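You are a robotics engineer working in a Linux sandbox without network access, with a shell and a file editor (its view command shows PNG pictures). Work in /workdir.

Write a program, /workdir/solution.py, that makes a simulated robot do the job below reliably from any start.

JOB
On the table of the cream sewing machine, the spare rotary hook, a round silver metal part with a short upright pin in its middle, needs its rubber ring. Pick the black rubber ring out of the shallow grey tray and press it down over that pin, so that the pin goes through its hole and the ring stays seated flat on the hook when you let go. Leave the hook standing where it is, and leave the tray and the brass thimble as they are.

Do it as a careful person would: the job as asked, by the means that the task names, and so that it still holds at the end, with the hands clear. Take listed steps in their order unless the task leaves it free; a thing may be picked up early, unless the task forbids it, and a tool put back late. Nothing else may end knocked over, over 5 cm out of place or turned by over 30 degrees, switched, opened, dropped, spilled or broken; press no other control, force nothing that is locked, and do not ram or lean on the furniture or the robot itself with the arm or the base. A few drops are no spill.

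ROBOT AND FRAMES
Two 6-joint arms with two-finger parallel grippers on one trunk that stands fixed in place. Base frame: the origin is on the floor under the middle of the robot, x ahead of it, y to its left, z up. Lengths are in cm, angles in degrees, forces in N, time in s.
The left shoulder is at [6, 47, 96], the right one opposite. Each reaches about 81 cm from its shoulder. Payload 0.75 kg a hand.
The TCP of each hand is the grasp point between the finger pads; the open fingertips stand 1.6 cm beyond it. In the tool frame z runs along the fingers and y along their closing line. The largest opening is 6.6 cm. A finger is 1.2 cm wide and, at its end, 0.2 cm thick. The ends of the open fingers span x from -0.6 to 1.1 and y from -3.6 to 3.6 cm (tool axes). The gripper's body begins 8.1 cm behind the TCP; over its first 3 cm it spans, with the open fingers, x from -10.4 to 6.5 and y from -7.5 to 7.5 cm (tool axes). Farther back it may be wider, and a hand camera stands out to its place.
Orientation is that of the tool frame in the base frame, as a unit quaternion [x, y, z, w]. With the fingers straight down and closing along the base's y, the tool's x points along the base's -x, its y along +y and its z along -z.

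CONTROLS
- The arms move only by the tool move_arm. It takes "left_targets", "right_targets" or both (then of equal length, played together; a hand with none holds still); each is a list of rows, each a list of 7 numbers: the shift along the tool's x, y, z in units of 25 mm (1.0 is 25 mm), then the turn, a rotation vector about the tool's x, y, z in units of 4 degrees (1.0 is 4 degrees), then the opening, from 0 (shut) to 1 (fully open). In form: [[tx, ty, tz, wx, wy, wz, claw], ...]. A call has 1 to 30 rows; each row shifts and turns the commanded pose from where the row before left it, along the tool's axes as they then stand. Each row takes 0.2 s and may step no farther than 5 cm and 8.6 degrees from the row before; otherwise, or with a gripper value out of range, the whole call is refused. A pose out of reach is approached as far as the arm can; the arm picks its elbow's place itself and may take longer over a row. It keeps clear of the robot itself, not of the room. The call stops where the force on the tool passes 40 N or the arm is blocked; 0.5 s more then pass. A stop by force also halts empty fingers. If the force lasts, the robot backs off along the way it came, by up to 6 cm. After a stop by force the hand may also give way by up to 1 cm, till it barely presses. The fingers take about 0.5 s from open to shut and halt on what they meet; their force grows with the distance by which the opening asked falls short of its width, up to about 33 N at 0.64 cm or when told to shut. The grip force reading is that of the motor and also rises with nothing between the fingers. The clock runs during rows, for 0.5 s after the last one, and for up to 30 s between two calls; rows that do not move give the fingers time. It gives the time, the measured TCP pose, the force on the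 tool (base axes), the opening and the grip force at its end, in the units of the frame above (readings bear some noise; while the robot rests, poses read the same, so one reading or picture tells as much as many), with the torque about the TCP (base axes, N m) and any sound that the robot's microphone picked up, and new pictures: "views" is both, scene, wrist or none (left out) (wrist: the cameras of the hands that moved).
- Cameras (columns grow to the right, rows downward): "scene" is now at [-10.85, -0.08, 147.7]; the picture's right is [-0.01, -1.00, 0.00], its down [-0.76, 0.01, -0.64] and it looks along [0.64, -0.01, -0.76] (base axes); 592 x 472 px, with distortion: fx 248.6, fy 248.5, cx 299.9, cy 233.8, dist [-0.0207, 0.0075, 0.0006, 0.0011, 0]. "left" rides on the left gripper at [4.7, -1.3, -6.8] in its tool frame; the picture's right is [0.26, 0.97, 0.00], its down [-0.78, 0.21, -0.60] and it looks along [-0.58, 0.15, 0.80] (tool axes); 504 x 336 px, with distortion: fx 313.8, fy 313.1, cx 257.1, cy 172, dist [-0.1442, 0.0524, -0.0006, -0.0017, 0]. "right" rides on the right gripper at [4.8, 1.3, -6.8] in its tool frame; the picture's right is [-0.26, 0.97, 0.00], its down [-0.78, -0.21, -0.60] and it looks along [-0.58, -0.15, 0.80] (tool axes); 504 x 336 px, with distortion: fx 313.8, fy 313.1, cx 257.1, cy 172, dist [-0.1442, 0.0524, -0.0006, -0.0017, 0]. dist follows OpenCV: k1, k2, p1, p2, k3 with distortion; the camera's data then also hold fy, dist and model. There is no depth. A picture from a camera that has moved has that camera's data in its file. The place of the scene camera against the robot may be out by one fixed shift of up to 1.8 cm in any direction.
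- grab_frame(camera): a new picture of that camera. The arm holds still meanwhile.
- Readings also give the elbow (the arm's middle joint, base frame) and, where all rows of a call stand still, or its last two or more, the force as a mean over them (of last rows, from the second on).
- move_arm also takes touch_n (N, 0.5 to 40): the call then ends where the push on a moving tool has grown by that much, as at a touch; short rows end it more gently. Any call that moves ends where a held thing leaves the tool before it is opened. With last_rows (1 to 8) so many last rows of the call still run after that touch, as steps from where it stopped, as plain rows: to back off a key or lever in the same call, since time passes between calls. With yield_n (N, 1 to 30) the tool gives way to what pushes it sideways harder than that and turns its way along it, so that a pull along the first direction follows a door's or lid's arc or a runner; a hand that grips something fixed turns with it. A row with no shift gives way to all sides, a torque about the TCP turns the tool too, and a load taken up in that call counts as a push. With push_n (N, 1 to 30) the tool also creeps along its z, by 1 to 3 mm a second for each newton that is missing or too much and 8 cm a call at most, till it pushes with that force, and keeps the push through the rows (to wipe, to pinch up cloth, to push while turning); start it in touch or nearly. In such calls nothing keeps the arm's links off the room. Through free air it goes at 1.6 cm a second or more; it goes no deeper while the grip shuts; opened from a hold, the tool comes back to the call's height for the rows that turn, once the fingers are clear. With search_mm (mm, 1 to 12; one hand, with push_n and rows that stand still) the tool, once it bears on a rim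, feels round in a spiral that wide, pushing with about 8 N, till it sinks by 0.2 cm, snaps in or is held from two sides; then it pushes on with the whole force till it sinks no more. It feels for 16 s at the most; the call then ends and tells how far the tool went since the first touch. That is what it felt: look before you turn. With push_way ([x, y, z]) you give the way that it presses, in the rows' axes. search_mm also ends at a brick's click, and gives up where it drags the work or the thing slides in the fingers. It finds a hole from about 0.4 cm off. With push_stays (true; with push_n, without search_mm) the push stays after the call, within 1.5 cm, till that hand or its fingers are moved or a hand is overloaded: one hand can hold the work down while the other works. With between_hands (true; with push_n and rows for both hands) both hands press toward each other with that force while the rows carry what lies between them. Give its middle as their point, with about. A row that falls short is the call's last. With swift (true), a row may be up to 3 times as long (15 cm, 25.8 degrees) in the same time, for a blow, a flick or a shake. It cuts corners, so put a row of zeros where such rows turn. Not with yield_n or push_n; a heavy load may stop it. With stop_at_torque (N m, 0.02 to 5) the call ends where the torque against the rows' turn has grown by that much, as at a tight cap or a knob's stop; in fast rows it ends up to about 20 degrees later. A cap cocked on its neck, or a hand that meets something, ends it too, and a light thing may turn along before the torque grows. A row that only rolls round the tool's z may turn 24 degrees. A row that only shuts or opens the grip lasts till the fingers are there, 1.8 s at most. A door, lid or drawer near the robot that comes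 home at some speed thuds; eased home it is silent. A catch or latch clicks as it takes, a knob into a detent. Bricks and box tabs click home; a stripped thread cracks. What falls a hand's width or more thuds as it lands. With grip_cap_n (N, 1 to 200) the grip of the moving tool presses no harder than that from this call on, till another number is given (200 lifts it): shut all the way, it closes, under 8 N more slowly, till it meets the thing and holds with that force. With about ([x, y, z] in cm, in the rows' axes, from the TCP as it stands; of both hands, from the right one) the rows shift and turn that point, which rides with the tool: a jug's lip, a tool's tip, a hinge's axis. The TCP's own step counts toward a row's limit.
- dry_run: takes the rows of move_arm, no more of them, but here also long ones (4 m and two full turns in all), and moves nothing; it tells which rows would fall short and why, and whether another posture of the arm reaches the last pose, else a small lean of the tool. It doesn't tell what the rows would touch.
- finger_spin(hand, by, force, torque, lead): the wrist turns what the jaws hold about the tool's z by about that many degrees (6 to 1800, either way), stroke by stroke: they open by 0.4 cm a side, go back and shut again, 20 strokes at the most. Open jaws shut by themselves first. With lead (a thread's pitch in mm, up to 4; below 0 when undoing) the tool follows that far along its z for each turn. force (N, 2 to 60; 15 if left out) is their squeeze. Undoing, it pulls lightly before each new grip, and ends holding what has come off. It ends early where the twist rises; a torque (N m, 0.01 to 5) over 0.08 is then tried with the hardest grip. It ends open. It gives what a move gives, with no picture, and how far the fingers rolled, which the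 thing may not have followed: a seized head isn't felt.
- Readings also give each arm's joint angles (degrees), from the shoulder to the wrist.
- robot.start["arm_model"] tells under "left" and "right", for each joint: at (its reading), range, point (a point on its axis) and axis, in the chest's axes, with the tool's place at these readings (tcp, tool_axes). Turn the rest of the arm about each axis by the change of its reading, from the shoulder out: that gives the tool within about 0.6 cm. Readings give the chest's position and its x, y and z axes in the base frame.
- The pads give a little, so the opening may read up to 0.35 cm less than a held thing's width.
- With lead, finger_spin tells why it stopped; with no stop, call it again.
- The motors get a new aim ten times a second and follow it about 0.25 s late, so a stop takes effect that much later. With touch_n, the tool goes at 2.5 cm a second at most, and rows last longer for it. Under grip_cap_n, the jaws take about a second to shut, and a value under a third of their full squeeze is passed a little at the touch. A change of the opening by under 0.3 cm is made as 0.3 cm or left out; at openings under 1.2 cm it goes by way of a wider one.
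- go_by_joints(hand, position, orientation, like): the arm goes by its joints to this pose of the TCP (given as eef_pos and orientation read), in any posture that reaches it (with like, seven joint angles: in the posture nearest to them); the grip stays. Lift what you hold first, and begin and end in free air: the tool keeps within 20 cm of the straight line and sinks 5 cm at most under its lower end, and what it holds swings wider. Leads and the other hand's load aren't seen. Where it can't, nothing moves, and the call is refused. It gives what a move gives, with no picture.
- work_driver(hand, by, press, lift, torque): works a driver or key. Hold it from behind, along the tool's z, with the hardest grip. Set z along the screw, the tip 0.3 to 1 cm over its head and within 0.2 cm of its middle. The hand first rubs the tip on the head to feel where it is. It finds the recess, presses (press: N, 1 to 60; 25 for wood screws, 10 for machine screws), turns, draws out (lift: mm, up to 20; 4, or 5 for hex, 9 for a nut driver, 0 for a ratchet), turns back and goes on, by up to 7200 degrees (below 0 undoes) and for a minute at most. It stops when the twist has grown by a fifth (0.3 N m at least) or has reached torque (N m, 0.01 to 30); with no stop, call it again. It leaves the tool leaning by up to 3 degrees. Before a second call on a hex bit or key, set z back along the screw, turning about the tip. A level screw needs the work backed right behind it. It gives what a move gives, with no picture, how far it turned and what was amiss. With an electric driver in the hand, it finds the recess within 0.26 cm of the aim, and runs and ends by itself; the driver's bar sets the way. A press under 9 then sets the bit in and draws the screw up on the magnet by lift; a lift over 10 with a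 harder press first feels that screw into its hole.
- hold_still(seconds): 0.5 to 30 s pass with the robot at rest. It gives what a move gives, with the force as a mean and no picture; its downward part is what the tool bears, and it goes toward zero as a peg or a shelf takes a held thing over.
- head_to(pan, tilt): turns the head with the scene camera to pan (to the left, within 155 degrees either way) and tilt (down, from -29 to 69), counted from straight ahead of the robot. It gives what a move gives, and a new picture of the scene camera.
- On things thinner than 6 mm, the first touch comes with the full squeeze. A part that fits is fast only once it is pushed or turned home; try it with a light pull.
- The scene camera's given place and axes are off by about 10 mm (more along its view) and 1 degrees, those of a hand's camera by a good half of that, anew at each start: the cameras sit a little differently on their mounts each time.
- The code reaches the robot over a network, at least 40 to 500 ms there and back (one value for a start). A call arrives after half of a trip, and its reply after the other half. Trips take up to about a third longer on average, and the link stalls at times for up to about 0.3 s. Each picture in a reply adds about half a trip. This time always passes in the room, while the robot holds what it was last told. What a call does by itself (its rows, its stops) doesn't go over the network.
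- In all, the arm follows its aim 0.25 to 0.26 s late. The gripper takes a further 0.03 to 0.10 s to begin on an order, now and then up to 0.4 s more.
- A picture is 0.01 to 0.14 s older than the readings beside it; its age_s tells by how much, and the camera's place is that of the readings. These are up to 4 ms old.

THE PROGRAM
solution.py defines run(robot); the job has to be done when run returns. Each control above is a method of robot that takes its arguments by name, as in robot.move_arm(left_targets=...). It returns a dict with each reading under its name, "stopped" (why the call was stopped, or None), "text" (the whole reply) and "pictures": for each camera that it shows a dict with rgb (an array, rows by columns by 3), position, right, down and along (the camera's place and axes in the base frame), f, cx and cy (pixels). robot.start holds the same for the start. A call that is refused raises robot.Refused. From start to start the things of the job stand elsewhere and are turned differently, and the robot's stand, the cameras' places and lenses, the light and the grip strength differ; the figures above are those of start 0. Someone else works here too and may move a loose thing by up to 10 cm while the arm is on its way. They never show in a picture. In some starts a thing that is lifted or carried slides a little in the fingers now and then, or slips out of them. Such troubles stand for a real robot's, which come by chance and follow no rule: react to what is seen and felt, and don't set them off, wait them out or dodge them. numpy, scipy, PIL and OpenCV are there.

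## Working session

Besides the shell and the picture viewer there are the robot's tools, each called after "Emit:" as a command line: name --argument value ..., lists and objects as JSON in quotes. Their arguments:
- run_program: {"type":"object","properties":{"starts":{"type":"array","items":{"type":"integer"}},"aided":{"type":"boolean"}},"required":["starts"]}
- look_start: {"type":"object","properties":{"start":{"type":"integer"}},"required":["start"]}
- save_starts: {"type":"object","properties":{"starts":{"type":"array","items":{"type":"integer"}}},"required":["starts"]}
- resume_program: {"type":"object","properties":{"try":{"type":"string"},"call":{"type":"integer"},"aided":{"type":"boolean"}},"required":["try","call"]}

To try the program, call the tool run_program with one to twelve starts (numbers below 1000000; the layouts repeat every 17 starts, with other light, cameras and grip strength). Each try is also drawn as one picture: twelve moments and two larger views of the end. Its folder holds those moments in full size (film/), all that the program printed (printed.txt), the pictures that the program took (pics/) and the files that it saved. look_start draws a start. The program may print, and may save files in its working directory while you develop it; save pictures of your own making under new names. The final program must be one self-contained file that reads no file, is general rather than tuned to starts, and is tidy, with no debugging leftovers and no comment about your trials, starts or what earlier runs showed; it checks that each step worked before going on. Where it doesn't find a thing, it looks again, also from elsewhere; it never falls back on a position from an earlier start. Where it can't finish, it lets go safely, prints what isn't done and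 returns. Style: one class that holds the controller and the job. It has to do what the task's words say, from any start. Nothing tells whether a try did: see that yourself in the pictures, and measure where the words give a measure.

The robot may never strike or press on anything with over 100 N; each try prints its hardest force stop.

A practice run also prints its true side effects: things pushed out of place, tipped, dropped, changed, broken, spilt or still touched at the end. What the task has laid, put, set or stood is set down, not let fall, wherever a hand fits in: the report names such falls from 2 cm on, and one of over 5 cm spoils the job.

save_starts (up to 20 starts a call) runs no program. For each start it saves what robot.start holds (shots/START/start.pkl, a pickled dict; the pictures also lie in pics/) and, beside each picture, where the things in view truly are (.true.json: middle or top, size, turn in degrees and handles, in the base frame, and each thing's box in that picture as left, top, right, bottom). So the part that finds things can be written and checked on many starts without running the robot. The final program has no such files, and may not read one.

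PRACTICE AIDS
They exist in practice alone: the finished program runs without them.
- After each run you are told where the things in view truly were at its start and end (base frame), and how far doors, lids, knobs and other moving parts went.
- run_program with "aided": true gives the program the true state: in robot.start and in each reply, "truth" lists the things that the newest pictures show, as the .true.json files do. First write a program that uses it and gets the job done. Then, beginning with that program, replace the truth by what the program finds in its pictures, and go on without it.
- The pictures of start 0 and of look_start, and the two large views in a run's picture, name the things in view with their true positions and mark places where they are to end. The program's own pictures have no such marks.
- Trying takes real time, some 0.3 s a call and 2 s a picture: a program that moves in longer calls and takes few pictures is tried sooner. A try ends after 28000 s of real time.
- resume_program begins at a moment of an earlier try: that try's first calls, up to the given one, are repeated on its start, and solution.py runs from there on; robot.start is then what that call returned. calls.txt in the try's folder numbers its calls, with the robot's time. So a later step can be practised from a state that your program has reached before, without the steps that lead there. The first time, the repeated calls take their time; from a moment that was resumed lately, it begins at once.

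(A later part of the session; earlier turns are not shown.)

Emit:
run_program --starts '[424,425,426,427,428,429,430,431,432,433,434,438]' --aided false

```text
start 424: the program ran to its end; ended at 87 s after 49 calls; force stops 0; side effects: none; picture: runs/047_start424/film.png
truly, at the start (base frame, cm): new winder tyre middle [54.0, -5.2, 73.7], turned -90.0 degrees; new rotary hook middle [39.5, -11.5, 74.4], turned 114.0 degrees; label tray middle [54.0, -5.2, 73.5], turned 0.0 degrees; coverstitch machine foot lifter middle [69.9, -1.3, 92.2], turned to 70.0 degrees (shut 0.0, open 70.0); new thimble middle [47.0, -21.2, 74.0], turned -90.0 degrees; coverstitch machine presser foot middle [72.0, -8.5, 86.3], slid to 1.2 (shut 0.0, open 1.2); coverstitch machine needle bar middle [72.0, -10.0, 88.6], slid to 0.0 (shut 0.0, open 2.4)
truly, at the end (base frame, cm): new winder tyre middle [39.5, -11.5, 74.9], turned -84.0 degrees; new rotary hook middle [39.6, -11.4, 74.4], turned 114.0 degrees; new thimble middle [47.0, -21.2, 74.0], turned -90.0 degrees; label tray middle [54.0, -5.2, 73.5], turned 0.0 degrees
truly, parts that move: coverstitch machine foot lifter turns from 0 (shut) to 70 (open) degrees: 70 at the start, 70 to 70 on the way, 70 at the end; coverstitch machine presser foot slides from 0 (shut) to 12 (open) mm: 12 at the start, 12 to 12 on the way, 12 at the end; coverstitch machine needle bar slides from 0 (shut) to 24 (open) mm: 0 at the start, 0 to 0 on the way, 0 at the end; coverstitch machine first tension knob turns from 0 (shut) to 180 (open) degrees: 90 at the start, 90 to 90 on the way, 90 at the end; coverstitch machine looper cover turns from 0 (shut) to 85 (open) degrees: 0 at the start, 0 to 0 on the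 way, 0 at the end; coverstitch machine feed dog slides from -6 (shut) to 6 (open) mm: 0 at the start, 0 to 0 on the way, 0 at the end
The ring is seated on the hook.

start 425: the program ran to its end; ended at 118 s after 50 calls; force stops 0; side effects: none; picture: runs/047_start425/film.png
truly, at the start (base frame, cm): new winder tyre middle [49.0, -7.7, 73.7], turned -90.0 degrees; new rotary hook middle [30.6, -14.9, 74.4], turned -157.0 degrees; coverstitch machine foot lifter middle [64.9, -1.3, 92.2], turned to 70.0 degrees (shut 0.0, open 70.0); new thimble middle [42.0, -23.7, 74.0], turned -90.0 degrees; label tray middle [49.0, -7.7, 73.5], turned 0.0 degrees; coverstitch machine needle bar middle [67.0, -10.0, 88.6], slid to 0.0 (shut 0.0, open 2.4); coverstitch machine presser foot middle [67.0, -8.5, 86.3], slid to 1.2 (shut 0.0, open 1.2); coverstitch machine first tension knob middle [76.0, -14.1, 100.5], turned to 90.0 degrees (shut 0.0, open 180.0)
truly, at the end (base frame, cm): new winder tyre middle [30.7, -15.2, 74.9], turned -81.0 degrees; new rotary hook middle [30.6, -15.0, 74.4], turned -157.0 degrees; new thimble middle [42.0, -23.7, 74.0], turned -90.0 degrees; label tray middle [49.0, -7.7, 73.5], turned 0.0 degrees
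truly, parts that move: coverstitch machine foot lifter turns from 0 (shut) to 70 (open) degrees: 70 at the start, 70 to 70 on the way, 70 at the end; coverstitch machine needle bar slides from 0 (shut) to 24 (open) mm: 0 at the start, 0 to 0 on the way, 0 at the end; coverstitch machine presser foot slides from 0 (shut) to 12 (open) mm: 12 at the start, 12 to 12 on the way, 12 at the end; coverstitch machine first tension knob turns from 0 (shut) to 180 (open) degrees: 90 at the start, 90 to 90 on the way, 90 at the end; coverstitch machine feed dog slides from -6 (shut) to 6 (open) mm: 0 at the start, 0 to 0 on the way, 0 at the end; coverstitch machine looper cover turns from 0 (shut) to 85 (open) degrees: 0 at the start, 0 to 0 on the way, 0 at the end; coverstitch machine second tension knob turns from 0 (shut) to 180 (open) degrees: 90 at the start, 90 to 90 on the way, 90 at the end
The ring is seated on the hook.

start 426: the program ran to its end; ended at 190 s after 108 calls; force stops 0; side effects: none; picture: runs/047_start426/film.png
truly, at the start (base frame, cm): new winder tyre middle [39.0, 5.0, 73.7], turned -90.0 degrees; new rotary hook middle [28.5, 17.0, 74.4], turned 95.0 degrees; coverstitch machine foot lifter middle [59.9, 3.7, 92.2], turned to 70.0 degrees (shut 0.0, open 70.0); new thimble middle [32.0, -11.0, 74.0], turned -90.0 degrees; label tray middle [39.0, 5.0, 73.5], turned 0.0 degrees; coverstitch machine presser foot middle [62.0, -3.5, 86.3], slid to 1.2 (shut 0.0, open 1.2)
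truly, at the end (base frame, cm): new winder tyre middle [28.2, 17.2, 74.9], turned 22.0 degrees; new rotary hook middle [28.2, 17.1, 74.4], turned 95.0 degrees; new thimble middle [32.0, -11.0, 74.0], turned -90.0 degrees; label tray middle [39.0, 5.0, 73.5], turned 0.0 degrees; coverstitch machine foot lifter middle [59.9, 3.7, 92.2], turned to 70.0 degrees (shut 0.0, open 70.0); coverstitch machine needle bar middle [62.0, -5.0, 88.6], slid to 0.0 (shut 0.0, open 2.4)
truly, parts that move: coverstitch machine foot lifter turns from 0 (shut) to 70 (open) degrees: 70 at the start, 70 to 70 on the way, 70 at the end; coverstitch machine presser foot slides from 0 (shut) to 12 (open) mm: 12 at the start, 12 to 12 on the way, 12 at the end; coverstitch machine looper cover turns from 0 (shut) to 85 (open) degrees: 0 at the start, 0 to 0 on the way, 0 at the end; coverstitch machine needle bar slides from 0 (shut) to 24 (open) mm: 0 at the start, 0 to 0 on the way, 0 at the end
The ring is seated on the hook.

start 427: the program ran to its end; ended at 80 s after 44 calls; force stops 0; side effects: none; picture: runs/047_start427/film.png
truly, at the start (base frame, cm): new winder tyre middle [49.0, 11.4, 73.7], turned -90.0 degrees; new rotary hook middle [39.7, 20.7, 74.4], turned -158.0 degrees; label tray middle [49.0, 11.4, 73.5], turned 0.0 degrees; coverstitch machine foot lifter middle [64.9, -1.3, 92.2], turned to 70.0 degrees (shut 0.0, open 70.0)
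truly, at the end (base frame, cm): new winder tyre middle [39.7, 20.7, 74.9], turned -93.0 degrees; new rotary hook middle [39.7, 20.8, 74.4], turned -159.0 degrees; label tray middle [49.0, 11.4, 73.5], turned 0.0 degrees; new thimble middle [42.0, -4.6, 74.0], turned -90.0 degrees
truly, parts that move: coverstitch machine foot lifter turns from 0 (shut) to 70 (open) degrees: 70 at the start, 70 to 70 on the way, 70 at the end; coverstitch machine presser foot slides from 0 (shut) to 12 (open) mm: 12 at the start, 12 to 12 on the way, 12 at the end; coverstitch machine first tension knob turns from 0 (shut) to 180 (open) degrees: 90 at the start, 90 to 90 on the way, 90 at the end; coverstitch machine looper cover turns from 0 (shut) to 85 (open) degrees: 0 at the start, 0 to 0 on the way, 0 at the end
The ring is seated on the hook.

start 428: the program ran to its end; ended at 87 s after 46 calls; force stops 0; side effects: none; picture: runs/047_start428/film.png
truly, at the start (base frame, cm): new winder tyre middle [44.0, 3.3, 73.7], turned -90.0 degrees; new rotary hook middle [31.2, 14.8, 74.4], turned -137.0 degrees; new thimble middle [37.0, -12.7, 74.0], turned -90.0 degrees; coverstitch machine foot lifter middle [59.9, -6.3, 92.2], turned to 70.0 degrees (shut 0.0, open 70.0); label tray middle [44.0, 3.3, 73.5], turned 0.0 degrees; coverstitch machine needle bar middle [62.0, -15.0, 88.6], slid to 0.0 (shut 0.0, open 2.4); coverstitch machine presser foot middle [62.0, -13.5, 86.3], slid to 1.2 (shut 0.0, open 1.2); coverstitch machine feed dog middle [62.0, -14.9, 81.6], slid to 0.0 (shut -0.6, open 0.6); coverstitch machine first tension knob middle [71.0, -19.1, 100.5], turned to 90.0 degrees (shut 0.0, open 180.0)
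truly, at the end (base frame, cm): new winder tyre middle [31.1, 14.8, 74.9], turned -93.0 degrees; new rotary hook middle [31.1, 14.7, 74.4], turned -138.0 degrees; new thimble middle [37.0, -12.7, 74.0], turned -90.0 degrees; coverstitch machine needle bar middle [62.0, -15.0, 88.6], slid to 0.0 (shut 0.0, open 2.4); coverstitch machine presser foot middle [62.0, -13.5, 86.3], slid to 1.2 (shut 0.0, open 1.2); coverstitch machine foot lifter middle [59.9, -6.3, 92.2], turned to 70.0 degrees (shut 0.0, open 70.0); coverstitch machine feed dog middle [62.0, -14.9, 81.6], slid to 0.0 (shut -0.6, open 0.6); label tray middle [44.0, 3.3, 73.5], turned 0.0 degrees; coverstitch machine first tension knob middle [71.0, -19.1, 100.5], turned to 90.0 degrees (shut 0.0, open 180.0)
truly, parts that move: coverstitch machine foot lifter turns from 0 (shut) to 70 (open) degrees: 70 at the start, 70 to 70 on the way, 70 at the end; coverstitch machine needle bar slides from 0 (shut) to 24 (open) mm: 0 at the start, 0 to 0 on the way, 0 at the end; coverstitch machine presser foot slides from 0 (shut) to 12 (open) mm: 12 at the start, 12 to 12 on the way, 12 at the end; coverstitch machine feed dog slides from -6 (shut) to 6 (open) mm: 0 at the start, 0 to 0 on the way, 0 at the end; coverstitch machine first tension knob turns from 0 (shut) to 180 (open) degrees: 90 at the start, 90 to 90 on the way, 90 at the end; coverstitch machine looper cover turns from 0 (shut) to 85 (open) degrees: 0 at the start, 0 to 0 on the way, 0 at the end
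The ring is seated on the hook.

start 429: the program ran to its end; ended at 125 s after 66 calls; force stops 0; side effects: none; picture: runs/047_start429/film.png
truly, at the start (base frame, cm): new winder tyre middle [49.0, 5.6, 73.7], turned -90.0 degrees; new rotary hook middle [37.4, 14.9, 74.4], turned -119.0 degrees; new thimble middle [42.0, -10.4, 74.0], turned -90.0 degrees; coverstitch machine foot lifter middle [64.9, -6.3, 92.2], turned to 70.0 degrees (shut 0.0, open 70.0); label tray middle [49.0, 5.6, 73.5], turned 0.0 degrees; coverstitch machine needle bar middle [67.0, -15.0, 88.6], slid to 0.0 (shut 0.0, open 2.4); coverstitch machine presser foot middle [67.0, -13.5, 86.3], slid to 1.2 (shut 0.0, open 1.2)
truly, at the end (base frame, cm): new winder tyre middle [37.5, 14.9, 74.9], turned -111.0 degrees; new rotary hook middle [37.5, 14.8, 74.4], turned -118.0 degrees; new thimble middle [42.0, -10.4, 74.0], turned -90.0 degrees; label tray middle [49.6, 5.8, 73.5], turned 0.0 degrees; coverstitch machine presser foot middle [67.0, -13.5, 86.3], slid to 1.2 (shut 0.0, open 1.2); coverstitch machine foot lifter middle [64.9, -6.3, 92.2], turned to 70.0 degrees (shut 0.0, open 70.0)
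truly, parts that move: coverstitch machine foot lifter turns from 0 (shut) to 70 (open) degrees: 70 at the start, 70 to 70 on the way, 70 at the end; coverstitch machine needle bar slides from 0 (shut) to 24 (open) mm: 0 at the start, 0 to 0 on the way, 0 at the end; coverstitch machine presser foot slides from 0 (shut) to 12 (open) mm: 12 at the start, 12 to 12 on the way, 12 at the end; coverstitch machine feed dog slides from -6 (shut) to 6 (open) mm: 0 at the start, 0 to 0 on the way, 0 at the end; coverstitch machine looper cover turns from 0 (shut) to 85 (open) degrees: 0 at the start, 0 to 0 on the way, 0 at the end
The ring is seated on the hook.

start 430: the program ran to its end; ended at 100 s after 48 calls; force stops 0; side effects: none; picture: runs/047_start430/film.png
truly, at the start (base frame, cm): new winder tyre middle [49.0, 9.3, 73.7], turned -90.0 degrees; new rotary hook middle [31.3, -1.1, 74.4], turned 51.0 degrees; label tray middle [49.0, 9.3, 73.5], turned 0.0 degrees; new thimble middle [42.0, -6.7, 74.0], turned -90.0 degrees; coverstitch machine foot lifter middle [64.9, -6.3, 92.2], turned to 70.0 degrees (shut 0.0, open 70.0); coverstitch machine needle bar middle [67.0, -15.0, 88.6], slid to 0.0 (shut 0.0, open 2.4); coverstitch machine presser foot middle [67.0, -13.5, 86.3], slid to 1.2 (shut 0.0, open 1.2)
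truly, at the end (base frame, cm): new winder tyre middle [31.4, -1.1, 74.9], turned -111.0 degrees; new rotary hook middle [31.3, -1.1, 74.4], turned 51.0 degrees; new thimble middle [42.0, -6.7, 74.0], turned -90.0 degrees; label tray middle [49.0, 9.3, 73.5], turned 0.0 degrees; coverstitch machine presser foot middle [67.0, -13.5, 86.3], slid to 1.2 (shut 0.0, open 1.2); coverstitch machine foot lifter middle [64.9, -6.3, 92.2], turned to 70.0 degrees (shut 0.0, open 70.0)
truly, parts that move: coverstitch machine foot lifter turns from 0 (shut) to 70 (open) degrees: 70 at the start, 70 to 70 on the way, 70 at the end; coverstitch machine needle bar slides from 0 (shut) to 24 (open) mm: 0 at the start, 0 to 0 on the way, 0 at the end; coverstitch machine presser foot slides from 0 (shut) to 12 (open) mm: 12 at the start, 12 to 12 on the way, 12 at the end; coverstitch machine feed dog slides from -6 (shut) to 6 (open) mm: 0 at the start, 0 to 0 on the way, 0 at the end; coverstitch machine looper cover turns from 0 (shut) to 85 (open) degrees: 0 at the start, 0 to 0 on the way, 0 at the end
The ring is seated on the hook.

start 431: the program ran to its end; ended at 112 s after 50 calls; force stops 0; side effects: none; picture: runs/047_start431/film.png
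truly, at the start (base frame, cm): new winder tyre middle [46.8, 0.0, 73.7], turned -90.0 degrees; new rotary hook middle [36.7, 4.3, 74.4], turned -95.0 degrees; new thimble middle [39.8, -16.0, 74.0], turned -90.0 degrees; label tray middle [46.8, 0.0, 73.5], turned 0.0 degrees; coverstitch machine foot lifter middle [69.9, -1.3, 92.2], turned to 70.0 degrees (shut 0.0, open 70.0); coverstitch machine needle bar middle [72.0, -10.0, 88.6], slid to 0.0 (shut 0.0, open 2.4); coverstitch machine presser foot middle [72.0, -8.5, 86.3], slid to 1.2 (shut 0.0, open 1.2); coverstitch machine feed dog middle [72.0, -9.9, 81.6], slid to 0.0 (shut -0.6, open 0.6); coverstitch machine first tension knob middle [81.0, -14.1, 100.5], turned to 90.0 degrees (shut 0.0, open 180.0)
truly, at the end (base frame, cm): new winder tyre middle [36.6, 4.1, 74.9], turned -95.0 degrees; new rotary hook middle [36.7, 4.2, 74.4], turned -94.0 degrees; new thimble middle [39.8, -16.0, 74.0], turned -90.0 degrees; label tray middle [46.8, 0.0, 73.5], turned 0.0 degrees
truly, parts that move: coverstitch machine foot lifter turns from 0 (shut) to 70 (open) degrees: 70 at the start, 70 to 70 on the way, 70 at the end; coverstitch machine needle bar slides from 0 (shut) to 24 (open) mm: 0 at the start, 0 to 0 on the way, 0 at the end; coverstitch machine presser foot slides from 0 (shut) to 12 (open) mm: 12 at the start, 12 to 12 on the way, 12 at the end; coverstitch machine feed dog slides from -6 (shut) to 6 (open) mm: 0 at the start, 0 to 0 on the way, 0 at the end; coverstitch machine first tension knob turns from 0 (shut) to 180 (open) degrees: 90 at the start, 90 to 90 on the way, 90 at the end; coverstitch machine looper cover turns from 0 (shut) to 85 (open) degrees: 0 at the start, 0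 to 0 on the way, 0 at the end
The ring is seated on the hook.

start 432: the program ran to its end; ended at 90 s after 44 calls; force stops 0; side effects: none; picture: runs/047_start432/film.png
truly, at the start (base frame, cm): new winder tyre middle [49.0, 20.8, 73.7], turned -90.0 degrees; new rotary hook middle [33.7, 19.7, 74.4], turned 155.0 degrees; new thimble middle [42.0, 4.8, 74.0], turned -90.0 degrees; coverstitch machine foot lifter middle [64.9, 3.7, 92.2], turned to 70.0 degrees (shut 0.0, open 70.0); label tray middle [49.0, 20.8, 73.5], turned 0.0 degrees; coverstitch machine needle bar middle [67.0, -5.0, 88.6], slid to 0.0 (shut 0.0, open 2.4); coverstitch machine presser foot middle [67.0, -3.5, 86.3], slid to 1.2 (shut 0.0, open 1.2)
truly, at the end (base frame, cm): new winder tyre middle [34.0, 19.8, 74.9], turned -115.0 degrees; new rotary hook middle [34.0, 19.8, 74.4], turned 156.0 degrees; label tray middle [49.0, 20.8, 73.5], turned 0.0 degrees; new thimble middle [42.0, 4.8, 74.0], turned -90.0 degrees
truly, parts that move: coverstitch machine foot lifter turns from 0 (shut) to 70 (open) degrees: 70 at the start, 70 to 70 on the way, 70 at the end; coverstitch machine needle bar slides from 0 (shut) to 24 (open) mm: 0 at the start, 0 to 0 on the way, 0 at the end; coverstitch machine presser foot slides from 0 (shut) to 12 (open) mm: 12 at the start, 12 to 12 on the way, 12 at the end; coverstitch machine looper cover turns from 0 (shut) to 85 (open) degrees: 0 at the start, 0 to 0 on the way, 0 at the end
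The ring is seated on the hook.

start 433: the program ran to its end; ended at 91 s after 44 calls; force stops 0; side effects: none; picture: runs/047_start433/film.png
truly, at the start (base frame, cm): new winder tyre middle [49.0, 4.8, 73.7], turned -90.0 degrees; new rotary hook middle [37.9, 15.5, 74.4], turned 124.0 degrees; new thimble middle [42.0, -11.2, 74.0], turned -90.0 degrees; label tray middle [49.0, 4.8, 73.5], turned 0.0 degrees; coverstitch machine foot lifter middle [64.9, -6.3, 92.2], turned to 70.0 degrees (shut 0.0, open 70.0); coverstitch machine presser foot middle [67.0, -13.5, 86.3], slid to 1.2 (shut 0.0, open 1.2)
truly, at the end (base frame, cm): new winder tyre middle [37.8, 15.7, 74.9], turned -89.0 degrees; new rotary hook middle [37.8, 15.6, 74.4], turned 124.0 degrees; new thimble middle [42.0, -11.2, 74.0], turned -90.0 degrees; label tray middle [49.0, 4.8, 73.5], turned 0.0 degrees; coverstitch machine presser foot middle [67.0, -13.5, 86.3], slid to 1.2 (shut 0.0, open 1.2); coverstitch machine foot lifter middle [64.9, -6.3, 92.2], turned to 70.0 degrees (shut 0.0, open 70.0)
truly, parts that move: coverstitch machine foot lifter turns from 0 (shut) to 70 (open) degrees: 70 at the start, 70 to 70 on the way, 70 at the end; coverstitch machine presser foot slides from 0 (shut) to 12 (open) mm: 12 at the start, 12 to 12 on the way, 12 at the end; coverstitch machine first tension knob turns from 0 (shut) to 180 (open) degrees: 90 at the start, 90 to 90 on the way, 90 at the end
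The ring is seated on the hook.

start 434: the program ran to its end; ended at 83 s after 46 calls; force stops 0; side effects: none; picture: runs/047_start434/film.png
truly, at the start (base frame, cm): new winder tyre middle [49.2, 0.0, 73.7], turned -90.0 degrees; new rotary hook middle [39.6, 11.3, 74.4], turned -172.0 degrees; new thimble middle [42.2, -16.0, 74.0], turned -90.0 degrees; label tray middle [49.2, 0.0, 73.5], turned 0.0 degrees; coverstitch machine foot lifter middle [69.9, -1.3, 92.2], turned to 70.0 degrees (shut 0.0, open 70.0); coverstitch machine needle bar middle [72.0, -10.0, 88.6], slid to 0.0 (shut 0.0, open 2.4); coverstitch machine presser foot middle [72.0, -8.5, 86.3], slid to 1.2 (shut 0.0, open 1.2)
truly, at the end (base frame, cm): new winder tyre middle [39.8, 11.4, 74.9], turned -81.0 degrees; new rotary hook middle [39.6, 11.3, 74.4], turned -172.0 degrees; new thimble middle [42.2, -16.0, 74.0], turned -90.0 degrees
truly, parts that move: coverstitch machine foot lifter turns from 0 (shut) to 70 (open) degrees: 70 at the start, 70 to 70 on the way, 70 at the end; coverstitch machine needle bar slides from 0 (shut) to 24 (open) mm: 0 at the start, 0 to 0 on the way, 0 at the end; coverstitch machine presser foot slides from 0 (shut) to 12 (open) mm: 12 at the start, 12 to 12 on the way, 12 at the end; coverstitch machine looper cover turns from 0 (shut) to 85 (open) degrees: 0 at the start, 0 to 0 on the way, 0 at the end; coverstitch machine first tension knob turns from 0 (shut) to 180 (open) degrees: 90 at the start, 90 to 90 on the way, 90 at the end; coverstitch machine feed dog slides from -6 (shut) to 6 (open) mm: 0 at the start, 0 to 0 on the way, 0 at the end
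The ring is seated on the hook.

start 438: the program ran to its end; ended at 142 s after 62 calls; force stops 0; side effects: none; picture: runs/047_start438/film.png
truly, at the start (base frame, cm): new winder tyre middle [54.0, 2.2, 73.7], turned -90.0 degrees; new rotary hook middle [36.0, -7.4, 74.4], turned -24.0 degrees; label tray middle [54.0, 2.2, 73.5], turned 0.0 degrees; new thimble middle [47.0, -13.8, 74.0], turned -90.0 degrees; coverstitch machine foot lifter middle [69.9, -6.3, 92.2], turned to 70.0 degrees (shut 0.0, open 70.0); coverstitch machine needle bar middle [72.0, -15.0, 88.6], slid to 0.0 (shut 0.0, open 2.4); coverstitch machine presser foot middle [72.0, -13.5, 86.3], slid to 1.2 (shut 0.0, open 1.2)
truly, at the end (base frame, cm): new winder tyre middle [35.7, -7.5, 74.9], turned -109.0 degrees; new rotary hook middle [35.9, -7.4, 74.4], turned -24.0 degrees; new thimble middle [47.0, -13.8, 74.0], turned -90.0 degrees
truly, parts that move: coverstitch machine foot lifter turns from 0 (shut) to 70 (open) degrees: 70 at the start, 70 to 70 on the way, 70 at the end; coverstitch machine needle bar slides from 0 (shut) to 24 (open) mm: 0 at the start, 0 to 0 on the way, 0 at the end; coverstitch machine presser foot slides from 0 (shut) to 12 (open) mm: 12 at the start, 12 to 12 on the way, 12 at the end; coverstitch machine feed dog slides from -6 (shut) to 6 (open) mm: 0 at the start, 0 to 0 on the way, 0 at the end; coverstitch machine first tension knob turns from 0 (shut) to 180 (open) degrees: 90 at the start, 90 to 90 on the way, 90 at the end; coverstitch machine looper cover turns from 0 (shut) to 85 (open) degrees: 0 at the start, 0 to 0 on the way, 0 at the end
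The ring is seated on the hook.
```

```bash
cd /workdir/dev && cat ends.py && python3 ends.py 047 426 429 && ls ../runs/047_start426/pics | grep png | wc -l && cut -c1-150 ../runs/047_start426/calls.txt | head -120
```

```text
import cv2, glob, sys, os, numpy as np
def tile(f,label):
    im=cv2.resize(cv2.imread(f)[:260,80:424],(172,130),interpolation=cv2.INTER_AREA); im=np.uint8(255*(im/255.)**0.75); cv2.putText(im,label,(3,13),0,0.45,(0,0,255),1); return im
def rows(ims,n=11):
    while len(ims)%n: ims.append(0*ims[0])
    return [np.hstack(ims[i:i+n]) for i in range(0,len(ims),n)]
run=sys.argv[1]; R=[]
for s in sys.argv[2:]:
    fs=[f for f in sorted(glob.glob(f'/workdir/runs/{run}_start{s}/pics/*.png')) if '000_' not in os.path.basename(f)]
    R+=rows([tile(f,s+':'+os.path.basename(f)[:5]) for f in fs])
R+=rows([tile(sorted(glob.glob(d+'/pics/*.png'))[-1],'end '+d.split('start')[-1]) for d in sorted(glob.glob(f'/workdir/runs/{run}_*'))])
cv2.imwrite('/workdir/dev/ma.png',np.vstack(R))
48
1 3.6 s move_arm
2 3.7 s grab_frame
3 11.6 s move_arm
4 14.6 s move_arm
5 14.6 s grab_frame
6 18.7 s move_arm
7 18.7 s grab_frame
8 21.7 s move_arm
9 21.8 s grab_frame
10 25.1 s move_arm
11 25.1 s grab_frame
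12 28.9 s move_arm
13 29.0 s grab_frame
14 31.9 s move_arm
15 32.0 s grab_frame
16 32.9 s grab_frame
17 34.5 s move_arm
18 34.6 s grab_frame
19 37.3 s move_arm
20 37.4 s grab_frame
21 40.2 s move_arm
22 40.3 s grab_frame
23 43.6 s move_arm
24 43.7 s grab_frame
25 45.9 s move_arm
26 46.0 s grab_frame
27 48.2 s move_arm
28 48.2 s grab_frame
29 51.9 s move_arm
30 54.9 s move_arm
31 55.0 s grab_frame
32 58.8 s move_arm
33 58.8 s grab_frame
34 61.6 s move_arm
35 61.7 s grab_frame
36 62.8 s grab_frame
37 65.3 s move_arm
38 65.4 s grab_frame
39 68.2 s move_arm
40 68.2 s grab_frame
41 71.1 s move_arm
42 71.2 s grab_frame
43 74.1 s move_arm
44 74.2 s grab_frame
45 80.6 s move_arm
46 82.6 s move_arm
47 84.8 s move_arm
48 86.4 s move_arm
49 88.4 s move_arm
50 91.4 s move_arm
51 91.5 s grab_frame
52 95.5 s move_arm
53 95.5 s grab_frame
54 98.3 s move_arm
55 98.3 s grab_frame
56 99.4 s grab_frame
57 102.0 s move_arm
58 102.1 s grab_frame
59 104.6 s move_arm
60 104.6 s grab_frame
61 107.3 s move_arm
62 107.3 s grab_frame
63 110.2 s move_arm
64 110.2 s grab_frame
65 113.3 s move_arm
66 115.7 s move_arm
67 118.1 s move_arm
68 121.5 s move_arm
69 123.3 s move_arm
70 125.3 s move_arm
71 127.2 s move_arm
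72 130.2 s move_arm
73 130.3 s grab_frame
74 134.1 s move_arm
75 134.1 s grab_frame
76 137.0 s move_arm
77 137.0 s grab_frame
78 138.1 s grab_frame
79 139.6 s move_arm
80 139.7 s grab_frame
81 142.4 s move_arm
82 142.5 s grab_frame
83 145.4 s move_arm
84 145.5 s grab_frame
85 148.7 s move_arm
86 148.8 s grab_frame
87 151.9 s move_arm
88 153.9 s move_arm
89 158.5 s move_arm
90 158.6 s grab_frame
91 161.7 s move_arm
92 161.8 s grab_frame
93 164.8 s move_arm
94 164.9 s grab_frame
95 168.7 s move_arm
96 168.8 s grab_frame
97 171.9 s move_arm
98 172.0 s grab_frame
99 174.9 s move_arm
100 175.0 s grab_frame
101 177.7 s move_arm
102 178.9 s move_arm
103 180.5 s move_arm
104 182.5 s move_arm
105 183.8 s move_arm
106 183.9 s grab_frame
107 186.8 s move_arm
108 189.8 s move_arm
```

View /workdir/dev/ma.png

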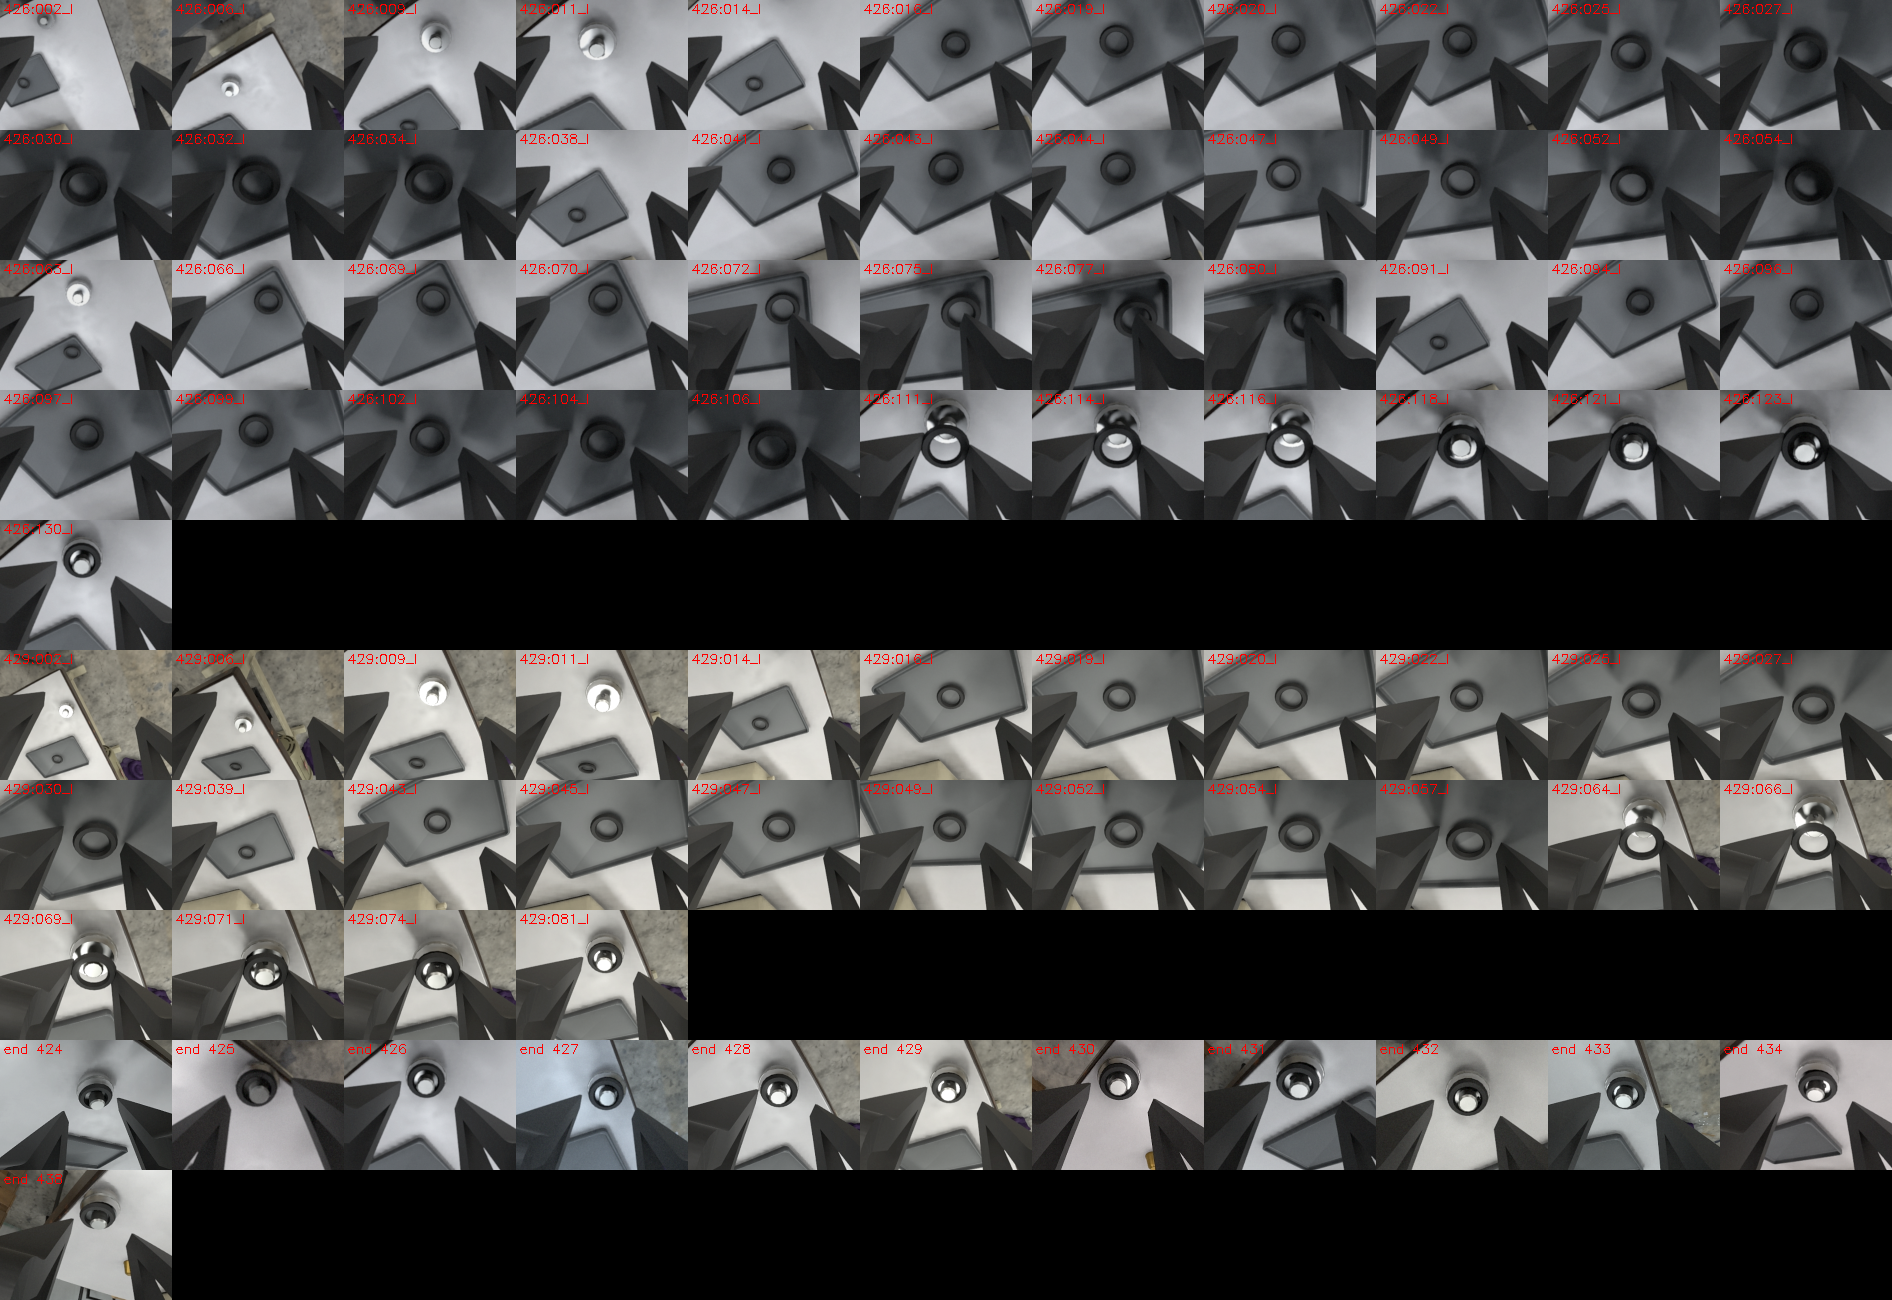

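```bash
cd /workdir/dev && ls ../runs/047_start426 ../runs/047_start426/film && sed -n 18,32p ../runs/047_start429/calls.txt && python3 ends.py 047 438
```

```text
../runs/047_start426:
calls.txt
film
film.png
pics
printed.txt
solution.py

../runs/047_start426/film:
00_0s.png
01_19s.png
02_37s.png
03_52s.png
04_65s.png
05_81s.png
06_98s.png
07_110s.png
08_125s.png
09_142s.png
10_172s.png
11_190s.png
18 36.1 s grab_frame
19 39.0 s move_arm
20 39.2 s grab_frame
21 42.2 s move_arm
22 42.4 s grab_frame
23 45.5 s move_arm
24 45.7 s grab_frame
25 48.9 s move_arm
26 50.6 s move_arm
27 52.8 s move_arm
28 54.8 s move_arm
29 57.9 s move_arm
30 59.4 s move_arm
31 59.7 s grab_frame
32 63.7 s move_arm
```

View /workdir/runs/047_start426/film.png

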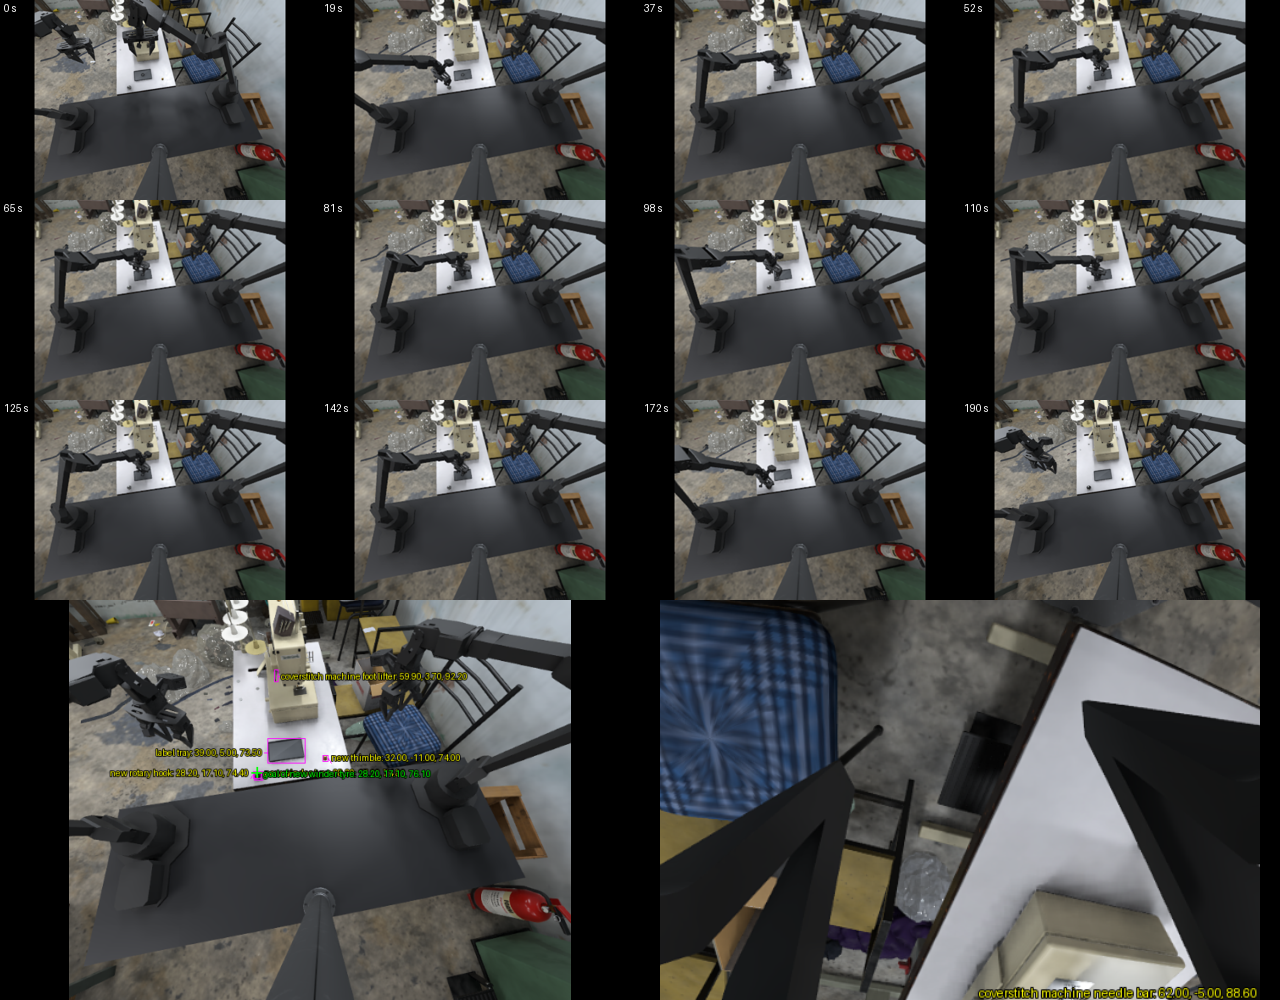

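View /workdir/dev/ma.png

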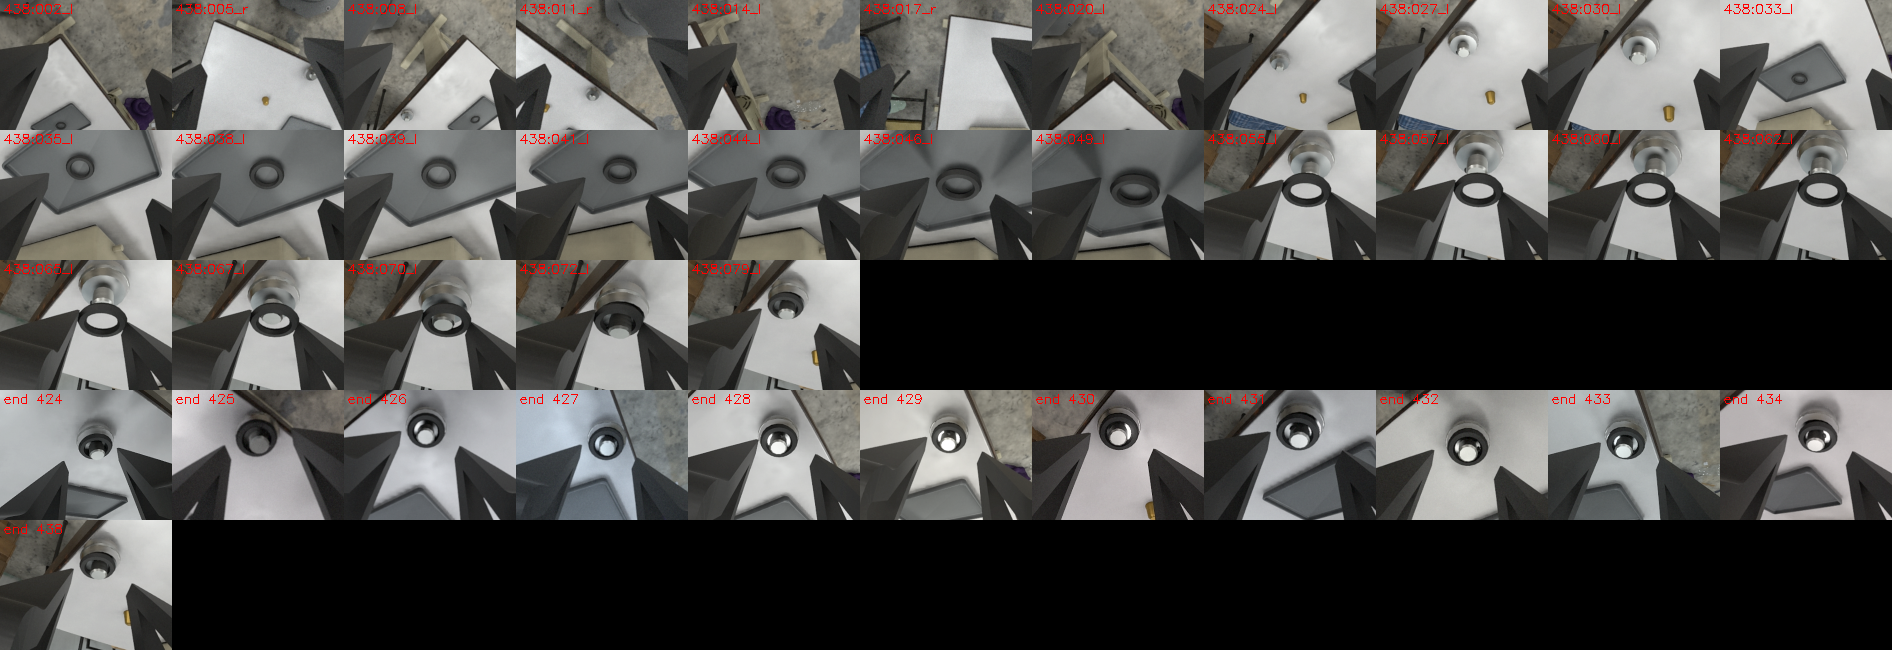

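```bash
cd /workdir && cat dev/wrap.py | head -80; ls runs/047_start429/pics | head -8; cat runs/047_start429/pics/030_left.json
```

```text
# ---- development logging ----
import pickle, sys, time
np.set_printoptions(precision=2, suppress=True, linewidth=220)
_sightings = sightings
EXTRA = False; LOG = []; LINES = []
def say(*a): LINES.append(' '.join(str(x) for x in a))
def sightings(view, part, expected=None, **k):
    f = _sightings(view, part, expected, **k)
    LOG[-1]['fits'].append((part, expected, f))
    if f:
        other = [s for s, p in f if np.linalg.norm(project(view, p[0]) - project(view, f[0][1][0])) > 12]
        say(f'     {part} {f[0][0]:.2f} (other {max(other + [0]):.2f})', f[0][1][0], np.degrees(f[0][1][1][:2, 2]).round(1))
    else: say('    ', part, 'none')
    return f
class Logged(RingFitter):
    T = {}; moves = []; brief = []
    def truth(s):
        for t in s.state.get('truth', []):
            for k in ('tyre', 'hook', 'tray', 'thimble'):
                if k in t['name']: s.T[k] = t
        return f"| ring {s.T['tyre']['centre']} {s.T['tyre']['tilt']} hook {s.T['hook']['centre'][:2]} tray {s.T.get('tray', {}).get('centre', [])[:2]}" if 'tyre' in s.T and 'hook' in s.T else ''
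    def send(s, hand, poses, **o):
        q0 = s.joints(hand)
        ok = super().send(hand, poses, **o)
        fr = sys._getframe(1); names = []
        goal = fr.f_locals.get('position') if fr.f_code.co_name == 'move' else None
        s.moves.append((hand, q0, s.joints(hand), s.lag(hand), fr.f_locals.get('lag'), fr.f_locals.get('may_touch', True), ok, s.state[hand + '_contact_force'], s.tcp(hand)))
        while fr.f_code.co_name not in ('attempt', 'run'): names.append(fr.f_code.co_name); fr = fr.f_back
        F = np.array(s.state[hand + '_contact_force'])
        say(s.state['time_s'], hand[0], '.'.join(n for n in names[::-1] if n != 'move'), s.tips(hand)[0], '' if goal is None else f'err {s.tips(hand)[0] - goal}', 'lag', np.degrees(s.lag(hand)).round(1), f'F {np.linalg.norm(F):.0f} {F[2]:.0f} w {s.width(hand)}', s.state['stopped'] or '', s.state.get('sound', ''))
        if s.state['stopped']: s.brief.append('STOP:' + names[-1] + '.' + names[0 + (len(names) > 2)] + ':' + str(s.state['stopped']).split(': ')[-1][:30])
        if names[-1] in ('press', 'let_go') and EXTRA: k = dict(s.seen); 'ring' in k and s.measure('ring'); s.seen = k
        return ok
    def look(s, hand):
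        v = super().look(hand)
        LINES[-1] += s.truth()
        LOG.append(dict(view={k: x for k, x in v.items() if k not in ('grey', 'slopes', 'free')}, tips=s.tips(hand), width=s.width(hand), fits=[], T=dict(s.T), t=s.state['time_s'], tag=sys._getframe(2).f_code.co_name))
        return v
    def measure(s, part, view=None, **k):
        ok = super().measure(part, view, **k)
        LOG[-1]['tag'] = tag = sys._getframe(1 + (sys._getframe(1).f_code.co_name in ('look_down_at', 'follow_ring'))).f_code.co_name
        if tag == 'check_hold': LOG[-1]['step'] = sys._getframe(2).f_code.co_name; LOG[-1]['tag'] = tag = 'carry'; s.brief.append(LOG[-1]['step'][0] + ('%.1f' % s.gap() if ok and LOG[-1]['step'] != 'carry' else '') + ('/T%d' % (90 - abs(90 - s.T['tyre']['tilt'])) if s.T and 4 < s.T['tyre']['tilt'] < 176 else ''))
        if not ok: s.brief.append('LOST:' + tag + ':' + part)
        if ok and tag in ('carry', 'check_seat', 'send') and (part == 'hook' or s.gap() < 1):
            say('     ring-hook', s.seen['ring'][0] - s.seen['hook'][0], 'true', np.array(s.T['tyre']['centre']) - s.T['hook']['centre'] - .2 * UP if s.T else '')
        if ok and part == 'ring' and tag in ('carry', 'straddle', 'send'):
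            p, R = s.tips(s.hand); LINES[-1] += f" in hand {(s.seen['ring'][0] - p) @ R} corner %.2f" % ((p + R[:, 0] * .49)[2] - s.seen['ring'][0][2] + .3)
        return ok
    def choose_grip(s):
        g = super().choose_grip(); say('     grip', np.degrees(g[0]), g[1])
        if any(g): s.brief.append('G%d,%d' % (round(np.degrees(g[0])), g[1]))
        return g
    def attempt(s):
        r = super().attempt(); say('ATTEMPT', r, s.hand, np.degrees(s.lean)); s.brief.append(f'[{str(r).replace("the ", "").replace("could not be", "not")}]'); return r
def run(robot):
    j = Logged(robot)
    try: j.run(4)
    finally:
        pickle.dump((LOG, j.moves), open('log.pkl', 'wb')); open('trace.txt', 'w').write('\n'.join(LINES) + '\n')
        print(j.hand, 'mount %.2f' % j.mount[j.hand or 'left'][0], round(np.degrees(j.lean)), 'Fmax %.0f' % max(np.linalg.norm(m[7]) for m in j.moves), *j.brief)
000_left.json
000_left.png
000_right.json
000_right.png
000_scene.json
000_scene.png
002_left.json
002_left.png
{"position": [43.53, 8.62, 80.86], "right": [0.4891, 0.8721, 0.0147], "down": [0.5882, -0.3423, 0.7327], "along": [0.644, -0.3498, -0.6804], "f": 313.8, "cx": 257.1, "cy": 172.0, "fy": 313.1, "dist": [-0.1442, 0.0524, -0.0006, -0.0017, 0], "model": "radial", "age_s": 0.029}
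```

```bash
cd /workdir && cat > solution.py <<'EOF'
def run(robot):
    s = robot.start
    print(s["time_s"], "stopped:", s.get("stopped"), "| width", s["left_gripper_width"], "| pos", s["left_eef_pos"], "| F", s["left_contact_force"], "| sound", s.get("sound"))
EOF
```

```text
(no output)
```

Emit:
resume_program --try "047_start429" --call 25

```text
start 429: the program ran to its end; ended at 49 s after 0 calls; force stops 0; side effects: none; picture: runs/048_start429/film.png
truly, at the start (base frame, cm): new winder tyre middle [49.0, 5.6, 73.7], turned -90.0 degrees; new rotary hook middle [37.4, 14.9, 74.4], turned -119.0 degrees; new thimble middle [42.0, -10.4, 74.0], turned -90.0 degrees; coverstitch machine foot lifter middle [64.9, -6.3, 92.2], turned to 70.0 degrees (shut 0.0, open 70.0); label tray middle [49.0, 5.6, 73.5], turned 0.0 degrees; coverstitch machine needle bar middle [67.0, -15.0, 88.6], slid to 0.0 (shut 0.0, open 2.4); coverstitch machine presser foot middle [67.0, -13.5, 86.3], slid to 1.2 (shut 0.0, open 1.2)
truly, at the end (base frame, cm): new winder tyre middle [49.5, 5.6, 73.7], turned -91.0 degrees; new rotary hook middle [37.4, 14.9, 74.4], turned -119.0 degrees; label tray middle [49.3, 5.6, 73.5], turned 0.0 degrees; new thimble middle [42.0, -10.4, 74.0], turned -90.0 degrees; coverstitch machine foot lifter middle [64.9, -6.3, 92.2], turned to 70.0 degrees (shut 0.0, open 70.0); coverstitch machine feed dog middle [67.0, -14.9, 81.6], slid to 0.0 (shut -0.6, open 0.6); coverstitch machine presser foot middle [67.0, -13.5, 86.3], slid to 1.2 (shut 0.0, open 1.2); coverstitch machine looper cover middle [79.0, -22.2, 77.2], turned to 0.0 degrees (shut 0.0, open 85.0); coverstitch machine first tension knob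 middle [76.0, -19.1, 100.5], turned to 90.0 degrees (shut 0.0, open 180.0)
truly, parts that move: coverstitch machine foot lifter turns from 0 (shut) to 70 (open) degrees: 70 at the start, 70 to 70 on the way, 70 at the end; coverstitch machine needle bar slides from 0 (shut) to 24 (open) mm: 0 at the start, 0 to 0 on the way, 0 at the end; coverstitch machine presser foot slides from 0 (shut) to 12 (open) mm: 12 at the start, 12 to 12 on the way, 12 at the end; coverstitch machine looper cover turns from 0 (shut) to 85 (open) degrees: 0 at the start, 0 to 0 on the way, 0 at the end; coverstitch machine feed dog slides from -6 (shut) to 6 (open) mm: 0 at the start, 0 to 0 on the way, 0 at the end; coverstitch machine first tension knob turns from 0 (shut) to 180 (open) degrees: 90 at the start, 90 to 90 on the way, 90 at the end
48.9 stopped: stopped in row 4 (left hand): the held thing left the tool; the commanded pose is now the measured one | width 0.86 | pos [49.11, 5.48, 75.61] | F [-7.0, 5.8, 2.0] | sound None
```

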